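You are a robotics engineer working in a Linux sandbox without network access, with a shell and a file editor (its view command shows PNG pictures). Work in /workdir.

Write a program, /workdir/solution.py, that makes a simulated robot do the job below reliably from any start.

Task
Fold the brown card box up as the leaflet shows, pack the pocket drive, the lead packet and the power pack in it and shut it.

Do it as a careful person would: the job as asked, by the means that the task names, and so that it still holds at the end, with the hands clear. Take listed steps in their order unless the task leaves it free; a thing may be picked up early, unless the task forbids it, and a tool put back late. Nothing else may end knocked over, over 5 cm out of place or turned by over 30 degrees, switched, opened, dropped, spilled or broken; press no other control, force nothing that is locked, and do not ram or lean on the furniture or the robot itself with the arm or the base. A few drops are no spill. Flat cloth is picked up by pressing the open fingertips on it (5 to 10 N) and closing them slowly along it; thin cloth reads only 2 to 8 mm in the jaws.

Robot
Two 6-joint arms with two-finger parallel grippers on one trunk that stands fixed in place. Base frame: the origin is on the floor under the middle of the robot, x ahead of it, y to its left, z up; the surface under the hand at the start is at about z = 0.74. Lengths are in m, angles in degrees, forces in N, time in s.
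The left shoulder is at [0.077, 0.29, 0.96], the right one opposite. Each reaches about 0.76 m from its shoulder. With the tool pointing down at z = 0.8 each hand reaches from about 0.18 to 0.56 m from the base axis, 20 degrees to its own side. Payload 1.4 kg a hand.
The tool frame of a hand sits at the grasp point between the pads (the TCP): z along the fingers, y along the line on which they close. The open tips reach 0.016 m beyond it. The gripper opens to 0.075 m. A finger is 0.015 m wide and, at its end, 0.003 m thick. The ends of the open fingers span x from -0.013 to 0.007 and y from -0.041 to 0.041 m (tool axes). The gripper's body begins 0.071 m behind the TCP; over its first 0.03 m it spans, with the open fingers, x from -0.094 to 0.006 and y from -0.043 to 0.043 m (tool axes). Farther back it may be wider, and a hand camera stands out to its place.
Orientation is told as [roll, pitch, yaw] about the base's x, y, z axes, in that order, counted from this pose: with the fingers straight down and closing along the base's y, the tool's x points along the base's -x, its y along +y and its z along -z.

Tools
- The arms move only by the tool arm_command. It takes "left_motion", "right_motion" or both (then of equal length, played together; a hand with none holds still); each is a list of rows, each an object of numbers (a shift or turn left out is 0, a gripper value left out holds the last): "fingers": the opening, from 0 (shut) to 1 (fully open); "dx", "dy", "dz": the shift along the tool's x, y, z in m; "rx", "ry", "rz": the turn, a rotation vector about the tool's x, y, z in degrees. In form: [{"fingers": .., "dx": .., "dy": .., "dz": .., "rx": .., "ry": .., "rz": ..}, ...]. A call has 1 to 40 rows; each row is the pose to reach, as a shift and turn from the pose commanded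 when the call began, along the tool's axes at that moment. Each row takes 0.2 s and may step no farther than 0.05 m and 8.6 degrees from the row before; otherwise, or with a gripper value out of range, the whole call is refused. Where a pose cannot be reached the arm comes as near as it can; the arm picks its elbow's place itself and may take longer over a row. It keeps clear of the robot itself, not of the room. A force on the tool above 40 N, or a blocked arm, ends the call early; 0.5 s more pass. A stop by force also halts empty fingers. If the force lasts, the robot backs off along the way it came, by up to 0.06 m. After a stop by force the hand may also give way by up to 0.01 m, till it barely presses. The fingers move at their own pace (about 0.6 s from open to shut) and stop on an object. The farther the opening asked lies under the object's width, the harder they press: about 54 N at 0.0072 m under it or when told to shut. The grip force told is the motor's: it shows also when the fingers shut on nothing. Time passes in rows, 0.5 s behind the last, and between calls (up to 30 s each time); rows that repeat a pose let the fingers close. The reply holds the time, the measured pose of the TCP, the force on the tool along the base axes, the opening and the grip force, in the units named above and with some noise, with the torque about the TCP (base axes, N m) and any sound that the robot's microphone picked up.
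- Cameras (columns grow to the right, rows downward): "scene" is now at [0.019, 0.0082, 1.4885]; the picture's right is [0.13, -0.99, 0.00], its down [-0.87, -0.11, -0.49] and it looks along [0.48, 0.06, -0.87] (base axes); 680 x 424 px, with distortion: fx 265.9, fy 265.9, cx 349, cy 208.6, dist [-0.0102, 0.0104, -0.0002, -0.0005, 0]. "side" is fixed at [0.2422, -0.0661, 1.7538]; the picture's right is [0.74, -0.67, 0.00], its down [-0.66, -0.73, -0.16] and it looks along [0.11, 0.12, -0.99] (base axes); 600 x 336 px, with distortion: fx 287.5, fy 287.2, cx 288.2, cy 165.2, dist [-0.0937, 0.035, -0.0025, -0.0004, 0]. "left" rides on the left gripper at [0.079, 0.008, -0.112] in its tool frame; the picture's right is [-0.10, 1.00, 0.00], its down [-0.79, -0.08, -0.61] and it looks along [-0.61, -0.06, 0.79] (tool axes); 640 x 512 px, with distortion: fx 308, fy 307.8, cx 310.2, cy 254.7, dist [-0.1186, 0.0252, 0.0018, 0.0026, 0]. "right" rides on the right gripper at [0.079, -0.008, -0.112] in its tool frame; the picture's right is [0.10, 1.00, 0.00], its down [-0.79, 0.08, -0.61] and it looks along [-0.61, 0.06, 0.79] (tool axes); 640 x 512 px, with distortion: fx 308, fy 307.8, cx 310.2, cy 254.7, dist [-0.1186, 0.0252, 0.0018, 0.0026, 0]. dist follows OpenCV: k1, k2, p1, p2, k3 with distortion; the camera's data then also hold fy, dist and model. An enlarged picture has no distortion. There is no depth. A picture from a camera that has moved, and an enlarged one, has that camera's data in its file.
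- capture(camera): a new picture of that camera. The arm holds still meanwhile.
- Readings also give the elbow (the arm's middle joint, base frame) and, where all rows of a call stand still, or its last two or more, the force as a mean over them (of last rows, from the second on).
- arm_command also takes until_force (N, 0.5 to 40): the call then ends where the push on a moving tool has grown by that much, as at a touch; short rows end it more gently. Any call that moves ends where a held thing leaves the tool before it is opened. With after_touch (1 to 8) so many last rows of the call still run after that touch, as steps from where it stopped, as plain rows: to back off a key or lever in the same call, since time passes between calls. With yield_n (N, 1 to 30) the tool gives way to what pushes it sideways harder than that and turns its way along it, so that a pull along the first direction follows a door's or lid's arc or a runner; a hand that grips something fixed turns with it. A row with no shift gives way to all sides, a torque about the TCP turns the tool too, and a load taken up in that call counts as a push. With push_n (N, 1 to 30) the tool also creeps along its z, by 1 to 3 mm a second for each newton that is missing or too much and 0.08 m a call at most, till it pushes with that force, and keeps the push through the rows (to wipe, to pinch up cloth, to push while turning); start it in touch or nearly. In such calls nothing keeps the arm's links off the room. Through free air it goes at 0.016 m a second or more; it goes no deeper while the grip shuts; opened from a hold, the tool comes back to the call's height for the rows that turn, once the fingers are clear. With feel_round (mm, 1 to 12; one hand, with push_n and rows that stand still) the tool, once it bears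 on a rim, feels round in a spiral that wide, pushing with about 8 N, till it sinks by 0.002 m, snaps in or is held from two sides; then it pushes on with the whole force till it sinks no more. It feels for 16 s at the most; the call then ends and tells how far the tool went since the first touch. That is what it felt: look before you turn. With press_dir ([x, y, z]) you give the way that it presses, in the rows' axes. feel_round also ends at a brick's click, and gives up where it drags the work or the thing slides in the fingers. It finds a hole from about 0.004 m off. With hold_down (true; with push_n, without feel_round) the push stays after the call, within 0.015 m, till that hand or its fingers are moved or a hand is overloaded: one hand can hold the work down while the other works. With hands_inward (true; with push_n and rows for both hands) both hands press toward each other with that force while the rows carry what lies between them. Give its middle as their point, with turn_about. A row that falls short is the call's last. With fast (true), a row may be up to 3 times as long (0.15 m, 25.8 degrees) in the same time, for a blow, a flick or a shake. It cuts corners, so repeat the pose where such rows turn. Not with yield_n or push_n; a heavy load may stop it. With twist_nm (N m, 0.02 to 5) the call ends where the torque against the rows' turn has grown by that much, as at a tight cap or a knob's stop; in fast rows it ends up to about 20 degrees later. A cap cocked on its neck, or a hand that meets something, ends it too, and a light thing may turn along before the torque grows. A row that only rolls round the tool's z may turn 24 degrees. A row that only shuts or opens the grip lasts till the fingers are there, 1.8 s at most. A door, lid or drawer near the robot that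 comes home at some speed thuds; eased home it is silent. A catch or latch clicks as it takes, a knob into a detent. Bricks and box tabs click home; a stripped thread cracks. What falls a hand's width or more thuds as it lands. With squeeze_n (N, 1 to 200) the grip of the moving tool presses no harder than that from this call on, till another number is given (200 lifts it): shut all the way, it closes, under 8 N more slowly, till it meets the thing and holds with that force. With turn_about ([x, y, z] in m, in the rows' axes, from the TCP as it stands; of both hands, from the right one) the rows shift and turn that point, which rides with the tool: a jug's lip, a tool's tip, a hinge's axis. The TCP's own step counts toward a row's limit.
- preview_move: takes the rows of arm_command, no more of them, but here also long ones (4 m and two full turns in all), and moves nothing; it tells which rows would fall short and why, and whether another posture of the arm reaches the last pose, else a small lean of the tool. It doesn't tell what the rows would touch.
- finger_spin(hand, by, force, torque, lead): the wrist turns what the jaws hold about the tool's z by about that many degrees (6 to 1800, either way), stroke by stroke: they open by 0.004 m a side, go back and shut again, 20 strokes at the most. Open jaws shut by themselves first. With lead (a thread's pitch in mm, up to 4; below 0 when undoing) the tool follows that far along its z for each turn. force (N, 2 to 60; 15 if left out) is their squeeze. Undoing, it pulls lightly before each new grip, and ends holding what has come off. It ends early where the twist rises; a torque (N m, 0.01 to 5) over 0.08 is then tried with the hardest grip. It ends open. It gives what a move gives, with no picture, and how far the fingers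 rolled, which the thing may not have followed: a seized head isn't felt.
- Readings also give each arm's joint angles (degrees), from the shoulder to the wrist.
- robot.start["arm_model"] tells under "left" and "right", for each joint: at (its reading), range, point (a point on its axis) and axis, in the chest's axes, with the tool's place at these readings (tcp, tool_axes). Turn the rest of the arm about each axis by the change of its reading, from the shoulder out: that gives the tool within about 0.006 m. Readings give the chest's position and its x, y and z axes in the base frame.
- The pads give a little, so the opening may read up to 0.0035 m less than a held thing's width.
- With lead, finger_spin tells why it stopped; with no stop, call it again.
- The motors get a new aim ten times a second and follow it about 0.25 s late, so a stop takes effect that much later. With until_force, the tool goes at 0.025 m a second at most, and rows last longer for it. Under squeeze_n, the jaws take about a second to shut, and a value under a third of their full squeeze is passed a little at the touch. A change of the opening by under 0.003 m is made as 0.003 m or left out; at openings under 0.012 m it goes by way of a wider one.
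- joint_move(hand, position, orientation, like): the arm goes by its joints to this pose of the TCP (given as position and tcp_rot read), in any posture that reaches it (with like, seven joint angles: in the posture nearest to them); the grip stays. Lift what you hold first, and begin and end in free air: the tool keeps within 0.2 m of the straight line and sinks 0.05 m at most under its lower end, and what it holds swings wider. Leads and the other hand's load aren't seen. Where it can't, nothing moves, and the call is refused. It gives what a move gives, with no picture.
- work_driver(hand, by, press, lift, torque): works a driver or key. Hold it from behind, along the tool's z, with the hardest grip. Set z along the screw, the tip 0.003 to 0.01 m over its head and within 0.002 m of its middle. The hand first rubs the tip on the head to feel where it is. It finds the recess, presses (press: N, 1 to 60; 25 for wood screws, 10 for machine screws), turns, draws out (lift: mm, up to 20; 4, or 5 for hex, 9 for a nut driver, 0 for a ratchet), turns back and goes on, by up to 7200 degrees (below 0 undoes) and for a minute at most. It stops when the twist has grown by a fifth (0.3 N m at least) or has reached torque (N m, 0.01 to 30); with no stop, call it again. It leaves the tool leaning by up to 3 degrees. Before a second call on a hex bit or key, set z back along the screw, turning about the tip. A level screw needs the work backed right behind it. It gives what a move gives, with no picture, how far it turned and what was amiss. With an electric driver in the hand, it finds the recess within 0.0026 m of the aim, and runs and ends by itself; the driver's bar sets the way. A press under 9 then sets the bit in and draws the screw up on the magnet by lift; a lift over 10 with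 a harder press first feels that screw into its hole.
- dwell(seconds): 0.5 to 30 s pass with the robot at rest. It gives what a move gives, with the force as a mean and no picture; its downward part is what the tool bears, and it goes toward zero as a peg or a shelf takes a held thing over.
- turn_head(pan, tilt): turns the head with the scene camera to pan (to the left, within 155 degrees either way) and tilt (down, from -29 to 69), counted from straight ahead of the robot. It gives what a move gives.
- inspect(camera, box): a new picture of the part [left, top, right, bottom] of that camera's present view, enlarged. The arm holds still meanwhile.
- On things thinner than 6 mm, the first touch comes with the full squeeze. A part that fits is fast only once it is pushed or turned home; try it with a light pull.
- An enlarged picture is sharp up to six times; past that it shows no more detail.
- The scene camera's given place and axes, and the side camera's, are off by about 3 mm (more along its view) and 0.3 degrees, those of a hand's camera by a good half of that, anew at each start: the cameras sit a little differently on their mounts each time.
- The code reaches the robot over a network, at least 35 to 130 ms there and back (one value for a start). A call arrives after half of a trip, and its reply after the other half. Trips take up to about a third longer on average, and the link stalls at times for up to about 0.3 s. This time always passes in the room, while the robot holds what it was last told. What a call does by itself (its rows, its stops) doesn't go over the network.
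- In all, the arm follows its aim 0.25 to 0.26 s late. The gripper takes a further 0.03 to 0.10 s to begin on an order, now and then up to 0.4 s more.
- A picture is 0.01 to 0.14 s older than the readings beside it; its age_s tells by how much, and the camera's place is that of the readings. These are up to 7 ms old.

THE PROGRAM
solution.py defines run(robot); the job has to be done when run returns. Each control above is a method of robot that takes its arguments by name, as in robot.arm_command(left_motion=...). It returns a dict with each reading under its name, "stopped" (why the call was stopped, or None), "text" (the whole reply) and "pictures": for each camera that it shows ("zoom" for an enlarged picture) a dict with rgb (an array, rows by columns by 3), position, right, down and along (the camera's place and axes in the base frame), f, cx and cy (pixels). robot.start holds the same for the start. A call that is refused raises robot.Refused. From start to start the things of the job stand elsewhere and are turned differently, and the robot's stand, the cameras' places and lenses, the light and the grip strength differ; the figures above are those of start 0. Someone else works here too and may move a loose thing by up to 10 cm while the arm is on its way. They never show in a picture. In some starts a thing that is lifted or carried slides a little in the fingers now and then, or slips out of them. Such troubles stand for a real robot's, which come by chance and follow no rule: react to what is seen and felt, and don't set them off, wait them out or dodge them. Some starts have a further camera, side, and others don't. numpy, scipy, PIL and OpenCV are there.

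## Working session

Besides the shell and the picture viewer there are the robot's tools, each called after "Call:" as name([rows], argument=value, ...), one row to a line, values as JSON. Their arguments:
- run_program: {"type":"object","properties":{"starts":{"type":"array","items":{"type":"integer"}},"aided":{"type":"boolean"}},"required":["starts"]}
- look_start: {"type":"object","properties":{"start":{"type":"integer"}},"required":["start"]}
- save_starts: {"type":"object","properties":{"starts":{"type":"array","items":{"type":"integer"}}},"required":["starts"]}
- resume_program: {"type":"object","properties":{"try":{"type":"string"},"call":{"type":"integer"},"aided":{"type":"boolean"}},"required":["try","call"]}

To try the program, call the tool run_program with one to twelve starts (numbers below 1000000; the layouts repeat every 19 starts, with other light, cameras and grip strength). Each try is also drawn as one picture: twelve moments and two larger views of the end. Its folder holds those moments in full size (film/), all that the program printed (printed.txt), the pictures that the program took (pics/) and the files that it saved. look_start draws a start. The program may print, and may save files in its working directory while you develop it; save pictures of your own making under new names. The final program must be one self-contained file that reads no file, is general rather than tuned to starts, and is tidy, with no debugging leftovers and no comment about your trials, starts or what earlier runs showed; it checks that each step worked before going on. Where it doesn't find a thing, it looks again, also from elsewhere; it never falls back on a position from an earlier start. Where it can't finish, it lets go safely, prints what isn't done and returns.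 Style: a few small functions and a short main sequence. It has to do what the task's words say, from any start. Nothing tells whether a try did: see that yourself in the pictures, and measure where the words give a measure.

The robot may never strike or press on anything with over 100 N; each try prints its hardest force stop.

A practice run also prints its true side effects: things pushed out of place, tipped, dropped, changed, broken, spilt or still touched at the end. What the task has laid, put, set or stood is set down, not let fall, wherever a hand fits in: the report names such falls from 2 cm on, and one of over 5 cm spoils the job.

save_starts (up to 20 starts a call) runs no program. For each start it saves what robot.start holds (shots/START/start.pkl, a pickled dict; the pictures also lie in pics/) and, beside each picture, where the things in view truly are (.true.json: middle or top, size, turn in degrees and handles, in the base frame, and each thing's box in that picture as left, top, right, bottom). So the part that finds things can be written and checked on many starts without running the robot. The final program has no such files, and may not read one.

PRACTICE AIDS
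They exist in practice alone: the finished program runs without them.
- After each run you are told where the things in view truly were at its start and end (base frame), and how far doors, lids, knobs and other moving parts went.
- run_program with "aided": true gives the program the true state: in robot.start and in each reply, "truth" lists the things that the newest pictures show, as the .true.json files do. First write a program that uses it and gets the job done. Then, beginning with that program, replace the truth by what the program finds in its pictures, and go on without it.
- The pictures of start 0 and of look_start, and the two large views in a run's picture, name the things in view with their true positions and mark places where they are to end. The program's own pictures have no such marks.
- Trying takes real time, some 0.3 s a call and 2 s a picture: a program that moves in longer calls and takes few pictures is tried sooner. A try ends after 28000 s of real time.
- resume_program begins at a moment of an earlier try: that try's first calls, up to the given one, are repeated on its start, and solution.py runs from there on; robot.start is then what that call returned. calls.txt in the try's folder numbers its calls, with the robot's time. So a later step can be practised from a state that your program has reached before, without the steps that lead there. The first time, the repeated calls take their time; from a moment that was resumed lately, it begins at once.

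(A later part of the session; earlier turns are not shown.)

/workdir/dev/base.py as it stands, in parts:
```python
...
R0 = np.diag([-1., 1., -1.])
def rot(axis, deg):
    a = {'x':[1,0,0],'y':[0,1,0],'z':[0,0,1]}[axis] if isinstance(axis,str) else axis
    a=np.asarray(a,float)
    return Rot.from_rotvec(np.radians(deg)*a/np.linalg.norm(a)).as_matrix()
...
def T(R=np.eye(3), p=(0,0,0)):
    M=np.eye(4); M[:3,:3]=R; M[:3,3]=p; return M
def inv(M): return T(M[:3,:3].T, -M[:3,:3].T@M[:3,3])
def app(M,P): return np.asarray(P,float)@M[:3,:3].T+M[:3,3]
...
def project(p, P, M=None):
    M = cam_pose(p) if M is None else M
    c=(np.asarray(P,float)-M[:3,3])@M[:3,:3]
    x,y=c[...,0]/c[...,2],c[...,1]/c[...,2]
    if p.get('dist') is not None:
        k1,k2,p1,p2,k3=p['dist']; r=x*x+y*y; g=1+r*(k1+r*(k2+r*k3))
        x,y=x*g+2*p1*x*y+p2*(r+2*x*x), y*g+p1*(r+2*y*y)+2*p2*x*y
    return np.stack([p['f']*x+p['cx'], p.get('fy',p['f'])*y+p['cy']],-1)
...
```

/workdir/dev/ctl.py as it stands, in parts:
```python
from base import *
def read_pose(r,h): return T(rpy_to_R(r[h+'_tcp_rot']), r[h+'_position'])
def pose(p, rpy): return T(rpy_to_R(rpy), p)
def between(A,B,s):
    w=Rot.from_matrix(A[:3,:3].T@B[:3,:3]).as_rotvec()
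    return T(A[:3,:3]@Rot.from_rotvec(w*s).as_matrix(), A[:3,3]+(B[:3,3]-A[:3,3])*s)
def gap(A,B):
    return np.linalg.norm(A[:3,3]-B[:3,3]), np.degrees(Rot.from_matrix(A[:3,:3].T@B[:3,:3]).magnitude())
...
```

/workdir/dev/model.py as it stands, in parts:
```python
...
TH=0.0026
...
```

```bash
cd /workdir
cat > dev/arm.py <<'E'
from base import *
IDX=[0,1,3,4,5,6]
def rv(w):
    return cv2.Rodrigues(np.asarray(w,float).reshape(3,1))[0]
def logR(R): return Rot.from_matrix(R).as_rotvec()
def twist(x): return T(rv(x[3:]),x[:3])
def diff(A,B): return np.r_[A[:3,3]-B[:3,3],logR(A[:3,:3]@B[:3,:3].T)]
class Arm:
    PRIOR=np.r_[[0.02,0.02,0.02,0.06,0.02,0.02], [0.002]*3,[0.01]*3, [0.012]*3,[0.01]*3, [0.003,0.003,0.008,0.015]]
    def __init__(s,m,chest=(0,0,0.96)):
        s.q0=np.radians(m['at'])[IDX]; s.pt=np.array(m['point'])[IDX]+chest; s.ax=np.array(m['axis'])[IDX]
        s.ax/=np.linalg.norm(s.ax,axis=1)[:,None]
        s.rng=np.radians(m['range'])[IDX]
        U,_,V=np.linalg.svd(np.array(m['tool_axes']).T)
        s.M0=T(U@V,np.array(m['tcp'])+chest); s.x=np.zeros(22); s.q=s.q0.copy(); s.data=[]
    def fk(s,q):
        R=np.eye(3); t=np.zeros(3); pts=np.empty((6,3)); axs=np.empty((6,3))
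        for i in range(6):
            pts[i]=R@s.pt[i]+t; axs[i]=R@s.ax[i]
            R=R@rv(s.ax[i]*(q[i]-s.q0[i])); t=pts[i]-R@s.pt[i]
        return T(R,t)@s.M0,pts,axs
    def true(s,q,x=None):
        x=s.x if x is None else x
        M,p,a=s.fk(q)
        com=np.array([(p[1]+p[2])/2,(p[2]+p[3])/2,p[4],app(M,[-0.044,0,-0.09])]); w=np.array([14,10,9,9.])
        dq=x[:6].copy()
        for j in range(1,5):
            d=w[j-1:]@(com[j-1:]-p[j]); dq[j]+=x[17+j]*(d[0]*a[j][1]-d[1]*a[j][0])
        return T(p=p[0])@twist(x[12:18])@T(p=-p[0])@s.fk(q+dq)[0]@twist(x[6:12])
    def ik(s,M,q=None,true=True,it=40):
        q=(s.q if q is None else q).copy(); W=np.array([1,1,1,.2,.2,.2])
        for _ in range(it):
            A,p,a=s.fk(q); J=np.vstack([np.cross(a,A[:3,3]-p).T,a.T])*W[:,None]
            e=diff(M,s.true(q) if true else A)*W
            if np.linalg.norm(e)<3e-5: break
            dq=np.linalg.solve(J.T@J+1e-5*np.eye(6),J.T@e)
            q=np.clip(q+dq/max(1,np.abs(dq).max()/0.35),s.rng[:,0],s.rng[:,1])
        return q,np.linalg.norm(e)
    def fit(s):
        W=np.array([1,1,1,.2,.2,.2])/0.0006
        f=lambda x:np.r_[np.concatenate([diff(s.true(q,x),M)*W for q,M in s.data]),x/s.PRIOR]
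        for _ in range(3):
            r=f(s.x); J=np.stack([(f(s.x+e*1e-5)-r)/1e-5 for e in np.eye(len(s.x))],1)
            s.x=s.x-np.linalg.lstsq(J,r,rcond=None)[0]
        return f(s.x)[:-22].reshape(-1,6)/W
E
cat > dev/ctl2.py <<'E'
from base import *
from arm import *
from ctl import read_pose,pose,between,gap
import model
from model import TH
np.set_printoptions(precision=1,suppress=True,linewidth=200)
NAMES={'left side':'ls','right side':'rs','left front ear':'lfe','right front ear':'rfe','left back ear':'lbe','right back ear':'rbe','front wall':'fw','wall top':'wt','inner wall':'iw','back wall':'bw','lid':'lid','left lid wing':'lw','right lid wing':'rw'}
def truth(r):
    B=None;ang={}
    for t in r.get('truth') or []:
        if t['name']=='brown card box': B=T(rot('z',t['yaw']+90),[*t['centre'][:2],0.74]); ang['_z']=(t['centre'][2],t['tilt'])
        elif 'now' in t: n=t['name'].replace('brown card box ',''); ang[NAMES.get(n,n)]=t['now']
    return B,ang
class Ctl:
    """poses are true poses in the base frame"""
    def __init__(s,robot,cal=None,start=None,cmd=None):
        s.robot=robot; s.r=robot.start; st=start or robot.start
        s.arm={h:Arm(st['arm_model'][h]) for h in ('left','right')}
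        for h in s.arm:
            if cal: s.arm[h].x=cal[h]
        s.cmd=cmd or {h:read_pose(s.r,h) for h in s.arm}
        s.B=truth(s.r)[0]; s.ang={}; s.n=0
    def q(s,h): return np.radians(s.r[h+'_joint angles'])[IDX]
    def totrue(s,h,M): a=s.arm[h]; return a.true(a.ik(M,s.q(h),true=False)[0])
    def at(s,h): return s.totrue(h,read_pose(s.r,h))
    def aim(s,h): return s.totrue(h,s.cmd[h])
    def go(s, step=0.04, turn=8., fingers={}, opts={}, **paths):
        paths={h:(list(p) if isinstance(p,list) else [p]) for h,p in paths.items()}
        for h in paths:
            a=s.arm[h]; q=s.q(h); L=[]
            for M in paths[h]:
                q,e=a.ik(M,q); L.append(a.fk(q)[0])
                if e>1e-3: print('   unreachable',h,round(e,4),np.degrees(q))
            paths[h]=L
        n=len(next(iter(paths.values()))); rows={h:[] for h in paths}; cur=dict(s.cmd)
        for i in range(n):
            k=max(max(int(np.ceil(max(d/step,a/turn))),1) for d,a in (gap(cur[h],paths[h][i]) for h in paths))
            for h in paths:
                rows[h]+=[between(cur[h],paths[h][i],(j+1)/k) for j in range(k)]; cur[h]=paths[h][i]
        N=len(rows[h])
        for a in range(0,N,40):
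            kw={}
            for h in paths:
                L=[]
                for M in rows[h][a:a+40]:
                    D=inv(s.cmd[h])@M; w=Rot.from_matrix(D[:3,:3]).as_rotvec(degrees=True)
                    d=dict(zip(('dx','dy','dz','rx','ry','rz'),map(float,[*D[:3,3],*w])))
                    if h in fingers: d['fingers']=float(fingers[h])
                    L.append(d)
                kw[h+'_motion']=L
            s.r=s.robot.arm_command(**kw,**opts); s.n+=1
            for h in paths:
                s.cmd[h]=rows[h][min(a+39,N-1)]
                if s.r['stopped'] or any(k.startswith(h+' hand') for k in s.r):
                    print('   !',h,s.r['stopped'],[v for k,v in s.r.items() if k.startswith(h+' hand')])
                    s.cmd[h]=read_pose(s.r,h)
            if 'sound' in s.r['text'] or 'click' in s.r['text']: print('   SOUND',[l for l in s.r['text'].split('\n') if 'sound' in l or 'click' in l])
            if s.r['stopped']: break
        return s.r
    def say(s,tag,h=None,pt=(0,0,0.016),keys=None):
        B,ang=truth(s.r); s.ang.update(ang); t=f'{s.n} {tag}:'
        for hh in ([h] if isinstance(h,str) else h or []):
            t+=f" {hh[0]} at {app(inv(s.B)@s.at(hh),pt)*1e3} aim {app(inv(s.B)@s.aim(hh),pt)*1e3} F {np.array(s.r[hh+'_contact_force'])@s.B[:3,:3]}"
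        t+=' '+' '.join(f'{k}={v:.0f}' for k,v in ang.items() if k!='_z' and (abs(v)>0.5 if keys is None else k in keys))
        if B is not None:
            D=inv(s.B)@B; t+=f" box {D[:2,3]*1e3} {np.degrees(np.arctan2(D[1,0],D[0,0])):.0f} {ang['_z']}"
        print(t)
    def shot(s,P=(0,0,0),half=0.16,cam='scene'):
        p=s.pics[cam]; W=app(s.B,P); q=project(p,W); w=half*p['f']/((W-p['position'])@p['along'])
        H,Wd=p['rgb'].shape[:2]
        s.n+=1
        return s.robot.inspect(camera=cam,box=[int(max(0,q[0]-w)),int(max(0,q[1]-w*.62)),int(min(Wd,q[0]+w)),int(min(H,q[1]+w*.62))])
def tool(B,p,yaw=0,lean=(0,0),pt=(0,0,0.016)):
    """tool pose with tool point pt at p (box frame); lean=(deg toward +u, deg toward +v) of the hand's body"""
    R=rv(np.radians([-lean[1],lean[0],0]))@rot('z',yaw)@R0
    return B@T(R,np.array(p)-R@np.array(pt))
E
python3 - <<'E'
import sys; sys.path.insert(0,'/workdir/dev')
from ctl2 import *
st,B,res=pickle.load(open('runs/005_start0/res.pkl','rb'))
cal={}
np.set_printoptions(precision=2)
for h in ('left','right'):
    a=Arm(st['arm_model'][h])
    D=[(a.ik(x[3],np.radians(x[1][h+'_joint angles'])[IDX],true=False)[0],x[4]) for x in res if x[0]==h]
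    for n in (4,6,8,12,24):
        a.data=D[:n]; a.x*=0; t=time.time(); a.fit()
        e=np.array([diff(a.true(q),M) for q,M in D[n%24:]]); print(h,n,np.sqrt((e**2).mean(0))*1e3,time.time()-t)
    print(a.x*1e3); cal[h]=a.x
pickle.dump(cal,open('dev/cal0.pkl','wb'))
E
cat > solution.py <<'E'
import sys; sys.path.insert(0,'/workdir/dev')
from ctl2 import *
def run(robot):
    c=Ctl(robot,pickle.load(open('/workdir/dev/cal0.pkl','rb'))); B=c.B; c.pics=robot.start['pictures']
    A=(0.002,0.0385,0.016)
    L=lambda v,z,lean=10: tool(B,[0.0,v,z],0,(0,lean),A)
    H=lambda z: tool(B,[0,-0.02,z],0,(0,-30))
    c.go(left=L(0.155,0.1),right=H(0.1),fingers={'right':0})
    c.shot()
    c.go(right=H(0.012),step=0.02); c.say('r','right')
    for z in (0.006,0.003,0,-0.003,-0.006,-0.009):
        c.go(right=H(z)); c.say('r','right')
    robot.dwell(seconds=3); c.go(right=H(z)); c.say('r','right')
    c.go(left=L(0.152,0.01),step=0.02)
    for z in (0.004,0.002,0,-0.002): c.go(left=L(0.152,z)); c.say('l','left',A)
    for v in (0.146,0.142,0.139,0.136,0.133): c.go(left=L(v,-0.001)); c.say('l','left',A)
    c.shot((0,0.12,0),0.08)
    for a in (3,6,10,15,20,30,40,50,60):
        a=np.radians(a); r=0.037
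        c.go(left=L(0.0967+r*np.cos(a),r*np.sin(a))); c.say('l','left',A)
    c.shot((0,0.12,0),0.08)
    c.go(left=L(0.17,0.05),step=0.01); c.say('l','left',A)
E
```

```text
left 4 [0.81 0.62 0.65 2.56 2.2  1.51] 0.07444119453430176
left 6 [0.7  0.64 0.49 2.48 1.88 1.47] 0.10866117477416992
left 8 [0.76 0.63 0.5  2.67 1.75 1.49] 0.14229321479797363
left 12 [0.76 0.6  0.43 2.62 2.45 1.59] 0.20803189277648926
left 24 [0.51 0.48 0.36 2.09 1.21 2.09] 0.4144105911254883
[ -2.95 -12.65   6.43 -61.5   -2.65  23.26   0.21   1.26   0.36  -4.33  -3.78  -7.2  -11.95  -0.1    1.14   5.49  -5.7    0.74   0.98   0.02   6.63   7.36]
right 4 [1.18 0.76 0.86 4.7  3.39 3.74] 0.0753793716430664
right 6 [0.89 0.68 0.48 3.55 2.21 2.91] 0.10802245140075684
right 8 [0.82 0.66 0.37 2.93 2.28 2.64] 0.14108657836914062
right 12 [0.96 0.52 0.37 2.97 2.56 2.63] 0.20953011512756348
right 24 [0.62 0.55 0.33 2.1  2.02 2.23] 0.4182159900665283
[ -1.09  13.83  -3.5   28.74  -5.91  35.51  -0.08  -0.9   -1.34  -0.21  -2.57   9.86  11.28  -2.56  -0.58   4.53 -19.27  -0.27   0.52   2.46   6.61  15.28]
```

Call:
run_program(starts=[0], aided=true)

```text
start 0: the program ran to its end; ended at 30 s after 33 calls; force stops 0; side effects: kit box is still touched; picture: runs/006_start0/film.png
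truly, at the start (base frame, m): brown card box middle [0.368, 0.021, 0.741], turned -106.0 degrees; pocket drive middle [0.368, -0.213, 0.748], turned 147.0 degrees; brown card box inside top [0.37, 0.02, 0.743], turned -106.0 degrees; lead packet middle [0.513, -0.221, 0.751], turned 63.0 degrees; power pack middle [0.315, 0.229, 0.753], turned -51.0 degrees; brown card box left front ear middle [0.307, 0.161, 0.741], turned to -0.0 degrees (shut 90.0, open 0.0); brown card box front wall middle [0.276, 0.047, 0.741], turned to -0.0 degrees (shut 90.0, open 0.0); brown card box wall top middle [0.252, 0.054, 0.741], turned to -0.0 degrees (shut 90.0, open 0.0); brown card box left side middle [0.401, 0.134, 0.741], turned to 0.0 degrees (shut 90.0, open 0.0); brown card box inner wall middle [0.229, 0.061, 0.741], turned to 0.0 degrees (shut 90.0, open 0.0); brown card box right side middle [0.336, -0.093, 0.741], turned to 0.0 degrees (shut 90.0, open 0.0); brown card box right back ear middle [0.427, -0.119, 0.741], turned to 0.0 degrees (shut 90.0, open 0.0); brown card box right front ear middle [0.242, -0.065, 0.741], turned to -0.0 degrees (shut 90.0, open 0.0); brown card box left back ear middle [0.492, 0.108, 0.741], turned to 0.0 degrees (shut 90.0, open 0.0); brown card box right lid wing middle [0.52, -0.135, 0.741], turned to 0.0 degrees (shut 90.0, open 0.0); brown card box back wall middle [0.46, -0.006, 0.741], turned to -0.0 degrees (shut 90.0, open 0.0)
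truly, at the end (base frame, m): brown card box middle [0.371, 0.029, 0.741], turned -106.0 degrees; pocket drive middle [0.368, -0.213, 0.748], turned 147.0 degrees; brown card box inside top [0.373, 0.028, 0.743], turned -106.0 degrees; lead packet middle [0.513, -0.221, 0.751], turned 63.0 degrees; power pack middle [0.315, 0.229, 0.753], turned -51.0 degrees; brown card box left side middle [0.403, 0.143, 0.742], turned to 0.3 degrees (shut 90.0, open 0.0); brown card box right side middle [0.339, -0.085, 0.742], turned to 0.0 degrees (shut 90.0, open 0.0); brown card box front wall middle [0.279, 0.055, 0.742], turned to 0.0 degrees (shut 90.0, open 0.0); brown card box back wall middle [0.463, 0.003, 0.741], turned to 0.0 degrees (shut 90.0, open 0.0); brown card box left back ear middle [0.495, 0.116, 0.742], turned to 0.0 degrees (shut 90.0, open 0.0); brown card box left front ear middle [0.309, 0.169, 0.742], turned to 0.0 degrees (shut 90.0, open 0.0); brown card box wall top middle [0.255, 0.062, 0.742], turned to -0.0 degrees (shut 90.0, open 0.0); brown card box right back ear middle [0.43, -0.111, 0.742], turned to 0.0 degrees (shut 90.0, open 0.0); brown card box right front ear middle [0.245, -0.058, 0.742], turned to 0.0 degrees (shut 90.0, open 0.0); brown card box inner wall middle [0.231, 0.069, 0.742], turned to -0.0 degrees (shut 90.0, open 0.0); blue usb lead middle [0.405, 0.315, 0.743]
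truly, parts that move: brown card box left front ear turns from 90 (shut) to 0 (open) degrees: -0 at the start, -0 to -0 on the way, 0 at the end; brown card box front wall turns from 90 (shut) to 0 (open) degrees: -0 at the start, -0 to -0 on the way, 0 at the end; brown card box wall top turns from 90 (shut) to 0 (open) degrees: -0 at the start, -0 to -0 on the way, -0 at the end; brown card box left side turns from 90 (shut) to 0 (open) degrees: 0 at the start, 0 to 5.6 on the way, 0.3 at the end; brown card box inner wall turns from 90 (shut) to 0 (open) degrees: 0 at the start, 0 to 0 on the way, -0 at the end; brown card box right side turns from 90 (shut) to 0 (open) degrees: 0 at the start, 0 to 0 on the way, 0 at the end; brown card box right back ear turns from 90 (shut) to 0 (open) degrees: 0 at the start, 0 to 0 on the way, 0 at the end; brown card box right front ear turns from 90 (shut) to 0 (open) degrees: -0 at the start, -0 to -0 on the way, 0 at the end
 at [ -1.9 -18.9   4.3] aim [ -0. -20.   3.] F [-1.  -2.8  4.6]  box [1.  0.3] 0 (0.741, 0)
6 r: r at [ -2.6 -17.9   3.6] aim [ -0. -20.  -0.] F [ 0.7 -2.2  6.3]  box [0.7 1.2] 0 (0.741, 0)
7 r: r at [ -2.1 -15.7   2.8] aim [  0. -20.  -3.] F [-1.9 -6.3 11.1]  box [1.1 3.4] 0 (0.741, 0)
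8 r: r at [ -2.1 -14.2   2.7] aim [  0. -20.  -6.] F [ 0.8 -5.4 13.2]  box [0.5 5.4] 0 (0.741, 0)
9 r: r at [ -2.2 -12.1   1.8] aim [  0. -20.  -9.] F [ 0.5 -5.9 15.6]  box [1.  7.6] 0 (0.741, 0)
10 r: r at [ -2.2 -11.9   1.9] aim [  0. -20.  -9.] F [ 1.1 -6.4 15. ]  box [1.  7.6] 0 (0.741, 0)
12 l: l at [  0.8 153.    3.3] aim [ -0. 152.   4.] F [-4.7  0.6  1.1]  box [1.  7.6] 0 (0.741, 0)
13 l: l at [  0.3 152.4   1.9] aim [ -0. 152.   2.] F [ 1.6 -0.7 -0.1]  box [1.  7.6] 0 (0.741, 0)
14 l: l at [  0.1 152.1   0.2] aim [ -0. 152.   0.] F [0.7 0.1 1.3]  box [1.  7.6] 0 (0.741, 0)
15 l: l at [ -0.  152.3  -1.1] aim [ -0. 152.  -2.] F [-1.4  1.3  4. ]  box [0.7 8.5] 0 (0.741, 0)
16 l: l at [  0.  148.8  -0.2] aim [ -0. 146.  -1.] F [-2.8  1.2  1.2]  box [0.7 8.5] 0 (0.741, 0)
17 l: l at [ -0.2 148.4  -1. ] aim [ -0. 142.  -1.] F [-1.9  2.9  4.1]  box [0.7 8.5] 0 (0.741, 0)
18 l: l at [  0.  148.   -0.6] aim [ -0. 139.  -1.] F [-0.6  4.2  1.8]  box [0.7 8.5] 0 (0.741, 0)
19 l: l at [ -0.  147.4  -0.3] aim [ -0. 136.  -1.] F [-0.7  3.6 -0.2]  box [0.7 8.5] 0 (0.741, 0)
20 l: l at [ -0.  147.2  -0.2] aim [ -0. 133.  -1.] F [-2.4  5.   0.1]  box [0.7 8.5] 0 (0.741, 0)
22 l: l at [  0.1 147.3   1.6] aim [ -0.  133.6   1.9] F [-2.   4.9 -1. ] ls=2 box [0.7 8.5] 0 (0.741, 0)
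23 l: l at [  0.1 147.4   2.2] aim [ -0.  133.5   3.9] F [ 5.   3.2 -2.3] ls=3 box [0.7 8.5] 0 (0.741, 0)
24 l: l at [  0.1 147.1   4.4] aim [ -0.  133.1   6.4] F [ 0.1  5.8 -3.2] ls=6 box [0.7 8.5] 0 (0.741, 0)
25 l: l at [ -1.4 139.4   6.8] aim [ -0.  132.4   9.6] F [ 0.2  0.4 -2.1]  box [0.7 8.5] 0 (0.741, 0)
26 l: l at [ -1.  133.4  11.9] aim [ -0.  131.5  12.7] F [ 1.7 -0.  -1.2]  box [0.7 8.5] 0 (0.741, 0)
27 l: l at [  0.1 130.6  17.5] aim [ -0.  128.7  18.5] F [-0.2  0.2 -0.9]  box [0.7 8.5] 0 (0.741, 0)
28 l: l at [  0.2 126.1  23. ] aim [ -0.  125.   23.8] F [ 1.4  0.5 -1.6]  box [0.7 8.5] 0 (0.741, 0)
29 l: l at [  0.3 122.5  26.5] aim [ -0.  120.5  28.3] F [ 0.1  1.1 -0.8]  box [0.7 8.5] 0 (0.741, 0)
30 l: l at [  0.2 116.9  30.3] aim [ -0.  115.2  32. ] F [ 0.   0.3 -1.5]  box [0.7 8.5] 0 (0.741, 0)
32 l: l at [ -0.7 170.2  50.9] aim [ -0. 170.  50.] F [-0.8 -0.8 -0.7]  box [0.7 8.5] 0 (0.741, 0)
```

```bash
cd /workdir; cat $(ls -d runs/* | tail -1)/printed.txt | head -20
```

```text
3 r: r at [ -1.3 -19.5  11.8] aim [ -0. -20.  12.] F [-0.5  0.5  1.2]  box [0. 0.] 0 (0.741, 0)
4 r: r at [ -1.4 -19.4   4.9] aim [ -0. -20.   6.] F [-2.  -0.6  2.3]  box [0. 0.] 0 (0.741, 0)
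5 r: r at [ -1.9 -18.9   4.3] aim [ -0. -20.   3.] F [-1.  -2.8  4.6]  box [1.  0.3] 0 (0.741, 0)
6 r: r at [ -2.6 -17.9   3.6] aim [ -0. -20.  -0.] F [ 0.7 -2.2  6.3]  box [0.7 1.2] 0 (0.741, 0)
7 r: r at [ -2.1 -15.7   2.8] aim [  0. -20.  -3.] F [-1.9 -6.3 11.1]  box [1.1 3.4] 0 (0.741, 0)
8 r: r at [ -2.1 -14.2   2.7] aim [  0. -20.  -6.] F [ 0.8 -5.4 13.2]  box [0.5 5.4] 0 (0.741, 0)
9 r: r at [ -2.2 -12.1   1.8] aim [  0. -20.  -9.] F [ 0.5 -5.9 15.6]  box [1.  7.6] 0 (0.741, 0)
10 r: r at [ -2.2 -11.9   1.9] aim [  0. -20.  -9.] F [ 1.1 -6.4 15. ]  box [1.  7.6] 0 (0.741, 0)
12 l: l at [  0.8 153.    3.3] aim [ -0. 152.   4.] F [-4.7  0.6  1.1]  box [1.  7.6] 0 (0.741, 0)
13 l: l at [  0.3 152.4   1.9] aim [ -0. 152.   2.] F [ 1.6 -0.7 -0.1]  box [1.  7.6] 0 (0.741, 0)
14 l: l at [  0.1 152.1   0.2] aim [ -0. 152.   0.] F [0.7 0.1 1.3]  box [1.  7.6] 0 (0.741, 0)
15 l: l at [ -0.  152.3  -1.1] aim [ -0. 152.  -2.] F [-1.4  1.3  4. ]  box [0.7 8.5] 0 (0.741, 0)
16 l: l at [  0.  148.8  -0.2] aim [ -0. 146.  -1.] F [-2.8  1.2  1.2]  box [0.7 8.5] 0 (0.741, 0)
17 l: l at [ -0.2 148.4  -1. ] aim [ -0. 142.  -1.] F [-1.9  2.9  4.1]  box [0.7 8.5] 0 (0.741, 0)
18 l: l at [  0.  148.   -0.6] aim [ -0. 139.  -1.] F [-0.6  4.2  1.8]  box [0.7 8.5] 0 (0.741, 0)
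19 l: l at [ -0.  147.4  -0.3] aim [ -0. 136.  -1.] F [-0.7  3.6 -0.2]  box [0.7 8.5] 0 (0.741, 0)
20 l: l at [ -0.  147.2  -0.2] aim [ -0. 133.  -1.] F [-2.4  5.   0.1]  box [0.7 8.5] 0 (0.741, 0)
22 l: l at [  0.1 147.3   1.6] aim [ -0.  133.6   1.9] F [-2.   4.9 -1. ] ls=2 box [0.7 8.5] 0 (0.741, 0)
23 l: l at [  0.1 147.4   2.2] aim [ -0.  133.5   3.9] F [ 5.   3.2 -2.3] ls=3 box [0.7 8.5] 0 (0.741, 0)
24 l: l at [  0.1 147.1   4.4] aim [ -0.  133.1   6.4] F [ 0.1  5.8 -3.2] ls=6 box [0.7 8.5] 0 (0.741, 0)
```

```bash
cd /workdir
python3 - <<'E'
import re
s=open('dev/ctl2.py').read()
s=s.replace("""                q,e=a.ik(M,q); L.append(a.fk(q)[0])
""","""                M,F,pt=M if isinstance(M,tuple) else (M,None,None)
                q,e=a.ik(M,q); A,p,ax=a.fk(q)
                L.append(A if F is None else a.fk(q+np.cross(ax,app(A,pt)-p)@F/KP)[0])
""")
s=s.replace("class Ctl:","KP=np.array([80,80,80,10,10,10.])\nclass Ctl:")
s=s.replace("s.B=truth(s.r)[0];","s.log=[]; s.B=truth(s.r)[0];")
s=s.replace("            if 'sound' in","            s.log.append((s.n,dict(s.cmd),s.r))\n            if 'sound' in")
open('dev/ctl2.py','w').write(s)
E
cat > solution.py <<'E'
import sys; sys.path.insert(0,'/workdir/dev')
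from ctl2 import *
def run(robot):
    c=Ctl(robot,pickle.load(open('/workdir/dev/cal0.pkl','rb'))); B=c.B; c.pics=robot.start['pictures']
    A=(0.002,0.0385,0.016); TIP=(0,0,0.016)
    f=lambda *F: B[:3,:3]@np.array(F,float)
    L=lambda v,z,u=0,lean=5: tool(B,[u,v,z],0,(0,lean),A)
    H=lambda z: tool(B,[0,-0.02,z],0,(0,-30))
    c.go(left=L(0.155,0.1),right=H(0.1),fingers={'right':0})
    c.shot()
    c.go(right=H(0.012),step=0.02)
    c.go(right=[H(0.004),H(0.003)]+[(H(0.003),f(0,0,-F),TIP) for F in (4,8,14,20,25)]); c.say('r','right')
    B=c.B=truth(c.r)[0]
    for N in (10,16):
        c.go(left=L(0.147,0.01),step=0.02)
        c.go(left=[L(0.147,0.002),(L(0.146,0),f(0,0,-3),A),(L(0.14,0),f(0,-3,-4),A),(L(0.1394,0),f(0,-N/2,-4),A),(L(0.1394,0),f(0,-N,-4),A)]); c.say('l','left',A)
        for a in (3,6,10,15,20,30,40):
            a=np.radians(a); r=0.0427
            c.go(left=(L(0.0967+r*np.cos(a),r*np.sin(a)),f(0,-N*np.cos(a),-N*np.sin(a)),A),step=0.003); c.say('l','left',A)
        c.go(left=L(0.17,0.05),step=0.01); c.say('l','left',A)
    N=4
    c.go(left=L(0.147,0.01,-0.1),step=0.02)
    c.go(left=[L(0.147,0.002,-0.1),(L(0.146,0,-0.1),f(0,0,-3),A),(L(0.139,0,-0.1),f(0,-3,-4),A),(L(0.1378,0,-0.1),f(0,-N,-4),A)]); c.say('e','left',A)
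    N=8
    for a in (0,5,10,20,30,45,60):
        a=np.radians(a); r=0.03
        c.go(left=(L(0.1378,r*np.sin(a),-0.0706-r*np.cos(a)),f(0,-N,0),A),step=0.003); c.say('e','left',A)
    c.go(left=L(0.17,0.03,-0.09),step=0.01); c.say('l','left',A)
    pickle.dump((robot.start,c.log),open('log.pkl','wb'))
E
```

```text
(no output)
```

Call:
run_program(starts=[0], aided=true)

```text
start 0: the program ran to its end; ended at 42 s after 34 calls; force stops 1, the hardest at 59 N; side effects: kit box is still touched; picture: runs/007_start0/film.png
truly, at the start (base frame, m): brown card box middle [0.368, 0.021, 0.741], turned -106.0 degrees; pocket drive middle [0.368, -0.213, 0.748], turned 147.0 degrees; brown card box inside top [0.37, 0.02, 0.743], turned -106.0 degrees; lead packet middle [0.513, -0.221, 0.751], turned 63.0 degrees; power pack middle [0.315, 0.229, 0.753], turned -51.0 degrees; brown card box left front ear middle [0.307, 0.161, 0.741], turned to -0.0 degrees (shut 90.0, open 0.0); brown card box front wall middle [0.276, 0.047, 0.741], turned to -0.0 degrees (shut 90.0, open 0.0); brown card box wall top middle [0.252, 0.054, 0.741], turned to -0.0 degrees (shut 90.0, open 0.0); brown card box left side middle [0.401, 0.134, 0.741], turned to 0.0 degrees (shut 90.0, open 0.0); brown card box inner wall middle [0.229, 0.061, 0.741], turned to 0.0 degrees (shut 90.0, open 0.0); brown card box right side middle [0.336, -0.093, 0.741], turned to 0.0 degrees (shut 90.0, open 0.0); brown card box right back ear middle [0.427, -0.119, 0.741], turned to 0.0 degrees (shut 90.0, open 0.0); brown card box right front ear middle [0.242, -0.065, 0.741], turned to -0.0 degrees (shut 90.0, open 0.0); brown card box left back ear middle [0.492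, 0.108, 0.741], turned to 0.0 degrees (shut 90.0, open 0.0); brown card box right lid wing middle [0.52, -0.135, 0.741], turned to 0.0 degrees (shut 90.0, open 0.0); brown card box back wall middle [0.46, -0.006, 0.741], turned to -0.0 degrees (shut 90.0, open 0.0)
truly, at the end (base frame, m): brown card box middle [0.361, 0.002, 0.741], turned -106.0 degrees; pocket drive middle [0.368, -0.213, 0.748], turned 147.0 degrees; brown card box inside top [0.362, 0.001, 0.743], turned -106.0 degrees; lead packet middle [0.512, -0.23, 0.751], turned 64.0 degrees; power pack middle [0.309, 0.238, 0.753], turned -57.0 degrees; brown card box left front ear middle [0.302, 0.139, 0.759], turned to 33.9 degrees (shut 90.0, open 0.0); brown card box front wall middle [0.269, 0.028, 0.742], turned to 0.1 degrees (shut 90.0, open 0.0); brown card box back wall middle [0.453, -0.024, 0.741], turned to 0.0 degrees (shut 90.0, open 0.0); brown card box left side middle [0.393, 0.115, 0.744], turned to 7.1 degrees (shut 90.0, open 0.0); brown card box right side middle [0.329, -0.112, 0.742], turned to 0.0 degrees (shut 90.0, open 0.0); brown card box wall top middle [0.245, 0.034, 0.742], turned to -0.0 degrees (shut 90.0, open 0.0); brown card box inner wall middle [0.221, 0.041, 0.742], turned to -0.0 degrees (shut 90.0, open 0.0); brown card box right front ear middle [0.235, -0.086, 0.742], turned to 0.0 degrees (shut 90.0, open 0.0); brown card box right back ear middle [0.421, -0.137, 0.742], turned to 0.1 degrees (shut 90.0, open 0.0); brown card box left back ear middle [0.484, 0.09, 0.744], turned to 0.1 degrees (shut 90.0, open 0.0); blue usb lead middle [0.405, 0.315, 0.743]
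truly, parts that move: brown card box left front ear turns from 90 (shut) to 0 (open) degrees: -0 at the start, -0 to 71.3 on the way, 33.9 at the end; brown card box front wall turns from 90 (shut) to 0 (open) degrees: -0 at the start, -0 to 0.1 on the way, 0.1 at the end; brown card box wall top turns from 90 (shut) to 0 (open) degrees: -0 at the start, -0 to -0 on the way, -0 at the end; brown card box left side turns from 90 (shut) to 0 (open) degrees: 0 at the start, 0 to 17.3 on the way, 7.1 at the end; brown card box inner wall turns from 90 (shut) to 0 (open) degrees: 0 at the start, 0 to 0 on the way, -0 at the end; brown card box right side turns from 90 (shut) to 0 (open) degrees: 0 at the start, 0 to 0 on the way, 0 at the end; brown card box right back ear turns from 90 (shut) to 0 (open) degrees: 0 at the start, 0 to 0.1 on the way, 0.1 at the end; brown card box right front ear turns from 90 (shut) to 0 (open) degrees: -0 at the start, -0 to -0 on the way, 0 at the end
 F [-3.8 13.8 -2.1] ls=8 box [-0.3 -6.3] 0 (0.741, 0)
11 l: l at [ -3.  129.    7.6] aim [ 2.2 84.1  8.2] F [ 0.  13.3 -2.9] ls=10 box [-0.3 -6.3] 0 (0.741, 0)
12 l: l at [ -3.1 128.9  10.1] aim [ 2.2 84.6 11.1] F [ 2.2 11.6 -3.2] ls=14 box [ 0.  -7.3] 0 (0.741, 0)
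13 l: l at [ -3.1 127.8  12.9] aim [ 2.2 85.6 13.5] F [-1.3 11.5 -2.9] ls=17 box [ 0.  -7.3] 0 (0.741, 0)
14 l: l at [ -1.9 172.3  50.2] aim [ -0. 170.  50.] F [ 0.8 -0.8 -1. ] ls=2 box [ 0.  -7.3] 0 (0.741, 0)
16 l: l at [ -4.1 111.7  -0.4] aim [ 1.4 50.3 -2.6] F [ 2.1 18.3  5.3] ls=4 box [ -0.9 -22.1] 0 (0.741, 0)
17 l: l at [ -3.7 111.4   2.2] aim [ 1.8 51.   6.5] F [ 3.6 15.9 -0.6] ls=7 box [ -0.7 -23.1] 0 (0.741, 0)
18 l: l at [ -3.7 111.    2.6] aim [ 1.7 51.   6.8] F [ 0.2 17.4 -0.4] ls=7 box [ -0.7 -23.1] 0 (0.741, 0)
19 l: l at [ -3.7 111.1   3.7] aim [ 1.6 51.2  7.1] F [ 2.  17.1 -1.6] ls=9 box [ -0.7 -23.1] 0 (0.741, 0)
20 l: l at [ -3.5 110.9   5. ] aim [ 1.5 51.8  7.5] F [ 6.2 14.5 -2. ] ls=10 box [ -0.7 -23.1] 0 (0.741, 0)
21 l: l at [ -3.7 110.9   4.7] aim [ 1.5 52.7  7.7] F [-0.2 16.1 -0.4] ls=11 box [ -0.7 -23.1] 0 (0.741, 0)
22 l: l at [ -3.7 111.1   5.9] aim [ 1.7 55.4  7.7] F [ 3.8 14.9  0.1] ls=12 box [ -0.7 -23.1] 0 (0.741, 0)
23 l: l at [ -3.7 111.4   6.9] aim [ 2.  59.3  7.4] F [-2.6 15.   0.1] ls=14 box [ -0.7 -23.1] 0 (0.741, 0)
24 l: l at [ -2.6 173.7  49.8] aim [  0. 170.  50.] F [-3.7  0.1  0.8] ls=5 box [ -1.2 -21.2] 0 (0.741, 0)
26 e: l at [-100.8  142.2   -0.8] aim [-95.5 117.6  -5.5] F [2.1 7.1 7.6] ls=5 box [ -1.2 -21.2] 0 (0.741, 0)
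27 e: l at [-101.3  115.5    1.1] aim [-94.5  99.3   0.8] F [ 0.9  1.5 -0.5] lfe=2 ls=6 box [ -1.5 -20.2] 0 (0.741, 0)
28 e: l at [-101.   115.3    2.8] aim [-94.4  99.3   3.5] F [ 0.5  3.3 -1.2] lfe=5 ls=7 box [ -1.5 -20.2] 0 (0.741, 0)
29 e: l at [-100.9  115.1    5.2] aim [-94.1  99.3   6. ] F [-1.4  4.1 -1.7] lfe=8 ls=8 box [ -1.5 -20.2] 0 (0.741, 0)
30 e: l at [-100.5  114.5    9.5] aim [-92.9  99.3  11.1] F [-0.3  2.9 -2.6] lfe=15 ls=11 box [ -1.5 -20.2] 0 (0.741, 0)
31 e: l at [-98.5 113.2  15.4] aim [-90.9  99.2  15.8] F [-1.   2.7 -2.7] lfe=30 ls=12 box [ -1.5 -20.2] 0 (0.741, 0)
32 e: l at [-95.2 112.3  20.6] aim [-86.4  99.   22. ] F [-1.5  2.2 -2.1] lfe=48 ls=12 box [ -1.5 -20.2] 0 (0.741, 0)
33 e: l at [-88.8 111.4  26.1] aim [-80.5  98.7  26.7] F [-2.   0.7 -1.5] lfe=71 ls=14 box [ -1.5 -20.2] 0 (0.741, 0)
34 l: l at [-92.2 173.6  30.9] aim [-90. 170.  30.] F [ 1.7 -0.8 -1.1] lfe=34 ls=7 box [ -1.5 -20.2] 0 (0.741, 0)
```

```bash
cd /workdir; head -12 runs/007_start0/printed.txt; python3 - <<'E'
import sys; sys.path.insert(0,'/workdir/dev')
from ctl2 import *
np.set_printoptions(precision=2)
st,log=pickle.load(open('runs/007_start0/log.pkl','rb'))
for h in ('left','right'):
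    a=Arm(st['arm_model'][h]); X=[];Y=[]
    for n,cmd,r in log:
        q0=np.radians(r[h+'_joint angles'])[IDX]
        q=a.ik(read_pose(r,h),q0,true=False)[0]; qc=a.ik(cmd[h],q0,true=False)[0]
        M,p,ax=a.fk(q); tau=np.cross(ax,M[:3,3]-p)@np.array(r[h+'_contact_force'])+ax@np.array(r[h+'_torque'])
        X.append(qc-q);Y.append(-tau)
        if h=='right' and n<12: print(n,np.degrees(qc-q),-tau,r[h+'_contact_force'])
    X=np.array(X);Y=np.array(Y); k=(X*Y).sum(0)/(X*X).sum(0); print(h,k,(Y-X*k).std(0),Y.std(0))
print([r['text'] for n,cmd,r in log if r['stopped']][0][:600])
E
```

```text
   ! right stopped in row 6 (right hand): the force on the tool passed its limit at 59 N (the readings are from after the stop); the commanded pose is now the measured one []
4 r: r at [ -7.6 -13.9   3.5] aim [ -7.6 -13.9   3.5] F [-1.  -2.2  8.5]  box [0. 0.] 0 (0.741, 0)
6 l: l at [ -3.4 131.9  -1.1] aim [ 2.  83.3 -7.2] F [-2.4 15.5  8.8]  box [ 0.1 -4.1] 0 (0.741, 0)
7 l: l at [ -3.  129.6   1.2] aim [ 2.5 84.   2.7] F [ 1.  11.5 -2.4] ls=2 box [-0.3 -6.3] 0 (0.741, 0)
8 l: l at [ -3.2 129.6   2.4] aim [ 2.4 84.   3.7] F [-0.5 13.2 -2.2] ls=3 box [-0.3 -6.3] 0 (0.741, 0)
9 l: l at [ -3.2 129.4   3.7] aim [ 2.3 83.9  5.1] F [-0.5 12.2 -0.6] ls=5 box [-0.3 -6.3] 0 (0.741, 0)
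10 l: l at [ -3.  129.1   6.1] aim [ 2.3 84.   6.7] F [-3.8 13.8 -2.1] ls=8 box [-0.3 -6.3] 0 (0.741, 0)
11 l: l at [ -3.  129.    7.6] aim [ 2.2 84.1  8.2] F [ 0.  13.3 -2.9] ls=10 box [-0.3 -6.3] 0 (0.741, 0)
12 l: l at [ -3.1 128.9  10.1] aim [ 2.2 84.6 11.1] F [ 2.2 11.6 -3.2] ls=14 box [ 0.  -7.3] 0 (0.741, 0)
13 l: l at [ -3.1 127.8  12.9] aim [ 2.2 85.6 13.5] F [-1.3 11.5 -2.9] ls=17 box [ 0.  -7.3] 0 (0.741, 0)
14 l: l at [ -1.9 172.3  50.2] aim [ -0. 170.  50.] F [ 0.8 -0.8 -1. ] ls=2 box [ 0.  -7.3] 0 (0.741, 0)
16 l: l at [ -4.1 111.7  -0.4] aim [ 1.4 50.3 -2.6] F [ 2.1 18.3  5.3] ls=4 box [ -0.9 -22.1] 0 (0.741, 0)
left [202.4    6.63  45.99   9.23  13.07   8.66] [1.2  0.92 0.86 0.55 0.15 0.06] [2.67 0.94 0.87 0.56 1.25 0.26]
1 [-0.41 -0.46  0.67  0.04 -0.48 -0.32] [-0.36  0.17 -0.54 -0.45  0.23  0.07] [-2.2, -1.2, 1.1]
3 [-0.28  0.11 -0.25  0.33 -0.41 -0.33] [-0.49  0.08 -0.46 -0.31  0.25  0.  ] [-1.9, -0.3, 1.1]
4 [0. 0. 0. 0. 0. 0.] [ 0.03  2.95  1.04  0.23  0.78 -0.14] [-1.6, -1.8, 8.5]
5 [-0.04  0.02  0.17 -0.34 -0.14  0.03] [ 0.03  2.47  1.29  0.43  0.58 -0.12] [-0.3, -0.5, 6.4]
6 [ 0.13  0.14  0.21 -1.19 -0.16  0.12] [ 1.32  3.56  1.37  0.33  0.44 -0.11] [0.0, -4.4, 10.1]
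7 [ 0.18  0.17  0.13 -1.4  -0.17  0.07] [ 1.7   3.86  1.18  0.18  0.43 -0.07] [-0.4, -6.1, 11.5]
8 [ 0.16  0.18  0.21 -1.55 -0.24  0.08] [ 2.25  4.05  1.48  0.31  0.24 -0.06] [0.8, -6.7, 11.7]
9 [ 0.17  0.18  0.19 -1.55 -0.24  0.09] [ 1.6   4.14  1.24  0.17  0.51 -0.09] [-0.8, -6.1, 12.4]
10 [ 0.16  0.2   0.17 -1.54 -0.24  0.08] [ 2.19  4.09  1.37  0.21  0.26 -0.1 ] [0.4, -6.8, 12.1]
11 [ 0.17  0.2   0.15 -1.53 -0.23  0.09] [ 1.89  4.16  1.42  0.25  0.38 -0.06] [0.1, -6.3, 12.2]
right [ 437.3   678.46  286.02   -2.76 -106.3   -21.79] [0.56 1.37 0.83 0.21 0.25 0.06] [0.94 1.32 0.51 0.2  0.15 0.06]
t: 5.3
left_position: [0.4013, 0.1412, 0.8618]
left_tcp_rot: [-4.9, 3.5, -17.9]
left_contact_force: [-1.5, 0.9, 0.5]
left_torque: [-0.02, -0.02, 0.03]
left_width: 0.075
left_gripper_force: 0.2
left_joint angles: [22.1, 39.8, 0.0, 78.8, 64.5, 84.8, 4.3]
left_elbow: [0.2349, 0.2291, 1.163]
right_position: [0.3526, 0.0113, 0.7608]
right_tcp_rot: [36.0, -0.7, -13.2]
right_contact_force: [-1.6, -1.8, 8.5]
right_torque: [0.05, -0.02, 0.0]
right_width: 0.0
right_gripper_force: 0.0
right_joint angles: [33.5, 39.6, 0.0, 117.5, -5.3, 66.6, 52.4]
right_elbow: [0.2169, -0.196, 1.1639]
right joints allow a
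```

```bash
cd /workdir; python3 - <<'E'
import sys; sys.path.insert(0,'/workdir/dev')
from ctl2 import *
np.set_printoptions(precision=2)
st,log=pickle.load(open('runs/007_start0/log.pkl','rb'))
for h in ('left',):
    a=Arm(st['arm_model'][h]); X=[];Y=[]
    for n,cmd,r in log[3:]:
        q0=np.radians(r[h+'_joint angles'])[IDX]
        q=a.ik(read_pose(r,h),q0,true=False)[0]; qc=a.ik(cmd[h],q0,true=False)[0]
        M,p,ax=a.fk(q); tau=np.cross(ax,M[:3,3]-p)@np.array(r[h+'_contact_force'])+ax@np.array(r[h+'_torque'])
        print(n,r['t'],np.degrees(qc-q),-tau,-tau-(qc-q)*[80,80,80,10,10,10])
E
```

```text
5 6.9 [ 0.38  0.88 -1.13  0.23 -0.35  0.42] [ 0.1   0.41  0.52  0.23 -0.01  0.05] [-0.43 -0.81  2.11  0.19  0.05 -0.02]
6 8.4 [  1.5    0.73  -0.25  -3.82 -10.56   3.08] [ 5.6   2.24 -0.38 -1.6  -2.8   0.56] [ 3.51  1.22 -0.03 -0.93 -0.96  0.02]
7 9.8 [  1.29   0.03  -0.86  -2.19 -10.06   3.09] [ 4.42 -1.13 -0.83 -0.18 -2.19  0.42] [ 2.63 -1.18  0.37  0.2  -0.44 -0.12]
8 10.6 [  1.28   0.09  -0.92  -2.17 -10.06   3.07] [ 4.89 -1.35 -1.38 -0.54 -2.42  0.51] [ 3.1  -1.47 -0.09 -0.17 -0.67 -0.03]
9 11.4 [  1.28   0.08  -0.93  -2.15 -10.02   3.15] [ 4.55 -0.76 -1.09 -0.62 -2.19  0.45] [ 2.76 -0.88  0.2  -0.24 -0.44 -0.1 ]
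10 12.2 [  1.22   0.03  -0.65  -2.45 -10.08   3.06] [ 4.75 -1.96 -2.62 -1.36 -2.25  0.6 ] [ 3.06 -2.   -1.71 -0.94 -0.49  0.06]
11 12.9 [ 1.31  0.06 -0.74 -2.36 -9.77  3.22] [ 5.02 -1.46 -1.29 -0.36 -2.42  0.5 ] [ 3.19 -1.54 -0.25  0.05 -0.72 -0.07]
12 13.7 [ 1.28  0.25 -1.2  -1.82 -9.62  3.15] [ 4.5  -1.21 -0.57  0.12 -2.17  0.47] [ 2.72 -1.56  1.11  0.44 -0.49 -0.08]
13 14.5 [ 1.09  0.19 -1.13 -1.84 -9.43  3.03] [ 4.16 -1.69 -1.72 -0.66 -2.03  0.46] [ 2.64 -1.96 -0.14 -0.33 -0.39 -0.07]
14 16.9 [ 0.25  0.58 -0.99  0.59 -0.19 -0.11] [-0.24 -0.21  0.13  0.28  0.12 -0.06] [-0.6  -1.02  1.52  0.17  0.16 -0.04]
15 18.0 [ 0.3   0.39 -0.4  -0.19 -0.22  0.24] [-0.02 -0.85 -1.85 -1.31 -0.02  0.02] [-0.44 -1.39 -1.29 -1.27  0.02 -0.02]
16 19.8 [  1.56   0.72  -0.27  -4.9  -14.03   3.93] [ 7.14  1.62  0.29 -0.65 -3.52  0.56] [ 4.96  0.61  0.68  0.21 -1.08 -0.13]
17 21.2 [  1.52   0.08  -0.78  -3.56 -13.74   4.01] [ 6.3  -0.22 -0.04  0.04 -3.08  0.61] [ 4.18 -0.33  1.04  0.66 -0.68 -0.09]
18 22.0 [  1.47   0.06  -0.71  -3.6  -13.75   4.03] [ 6.59 -0.77 -1.25 -0.74 -3.14  0.61] [ 4.53 -0.86 -0.25 -0.11 -0.74 -0.09]
19 22.7 [  1.49   0.15  -0.7   -3.67 -13.68   4.01] [ 6.61 -0.97 -0.91 -0.37 -3.2   0.63] [ 4.53 -1.19  0.07  0.27 -0.81 -0.07]
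20 23.5 [  1.48   0.41  -0.92  -3.42 -13.58   3.65] [ 6.11 -0.2   0.76  0.77 -2.92  0.52] [ 4.05 -0.77  2.05  1.37 -0.55 -0.11]
21 24.3 [  1.51   0.39  -1.08  -3.18 -13.25   3.64] [ 6.02 -0.84 -1.36 -0.83 -2.94  0.56] [ 3.91 -1.39  0.14 -0.27 -0.63 -0.07]
22 25.1 [  1.3    0.23  -0.72  -3.45 -12.95   3.36] [ 6.    0.05  0.16  0.04 -2.7   0.55] [ 4.19 -0.27  1.16  0.65 -0.44 -0.04]
23 26.0 [  1.37   0.25  -0.63  -3.52 -11.6    3.48] [ 5.32 -1.03 -2.02 -1.32 -2.51  0.56] [ 3.4  -1.38 -1.14 -0.71 -0.49 -0.05]
24 28.8 [ 0.34  0.63 -1.2   0.6  -0.3   0.28] [-0.1  -0.26 -1.11 -0.91  0.07 -0.03] [-0.58 -1.14  0.56 -1.02  0.13 -0.08]
25 30.6 [ 0.75  0.46 -0.74  0.47 -0.16  0.9 ] [ 0.04  0.17  0.87  0.63 -0.03  0.01] [-1.01 -0.47  1.91  0.55  0.   -0.15]
26 32.0 [ 0.97  0.62 -0.32 -2.48 -5.07  2.13] [ 2.01  2.06  1.12 -0.32 -1.37  0.34] [ 0.65  1.2   1.56  0.11 -0.49 -0.04]
27 34.1 [ 0.68  0.24 -0.6  -1.61 -3.04  1.18] [ 0.53 -0.07  0.13  0.11 -0.39  0.03] [-0.42 -0.41  0.97  0.39  0.14 -0.18]
28 34.9 [ 0.66  0.15 -0.7  -1.31 -3.05  1.15] [ 0.94 -0.38 -0.25 -0.   -0.72  0.14] [ 0.03 -0.58  0.73  0.23 -0.19 -0.06]
29 35.6 [ 0.68  0.08 -0.65 -1.37 -2.94  1.17] [ 1.03 -0.85 -1.11 -0.41 -0.78  0.14] [ 0.08 -0.97 -0.19 -0.17 -0.27 -0.06]
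30 36.6 [ 0.76 -0.03 -0.73 -1.29 -2.61  1.03] [ 0.87 -0.86 -0.71 -0.08 -0.64  0.05] [-0.19 -0.82  0.31  0.15 -0.18 -0.13]
31 37.6 [ 0.73  0.2  -0.73 -1.42 -2.32  0.97] [ 0.72 -0.99 -0.97 -0.21 -0.6   0.07] [-0.29 -1.26  0.05  0.04 -0.19 -0.1 ]
32 38.8 [ 0.61  0.27 -1.13 -1.02 -2.23  0.83] [ 0.49 -0.97 -1.12 -0.41 -0.47  0.07] [-0.36 -1.35  0.45 -0.23 -0.08 -0.08]
33 40.0 [ 0.64  0.52 -1.27 -0.82 -2.07  0.61] [ 0.03 -0.85 -1.11 -0.49 -0.19 -0.02] [-0.86 -1.58  0.66 -0.35  0.17 -0.12]
34 41.9 [ 0.49  0.55 -0.67  0.08 -0.14  0.53] [-0.1   0.    0.55  0.48  0.06 -0.07] [-0.79 -0.77  1.48  0.46  0.09 -0.16]
```

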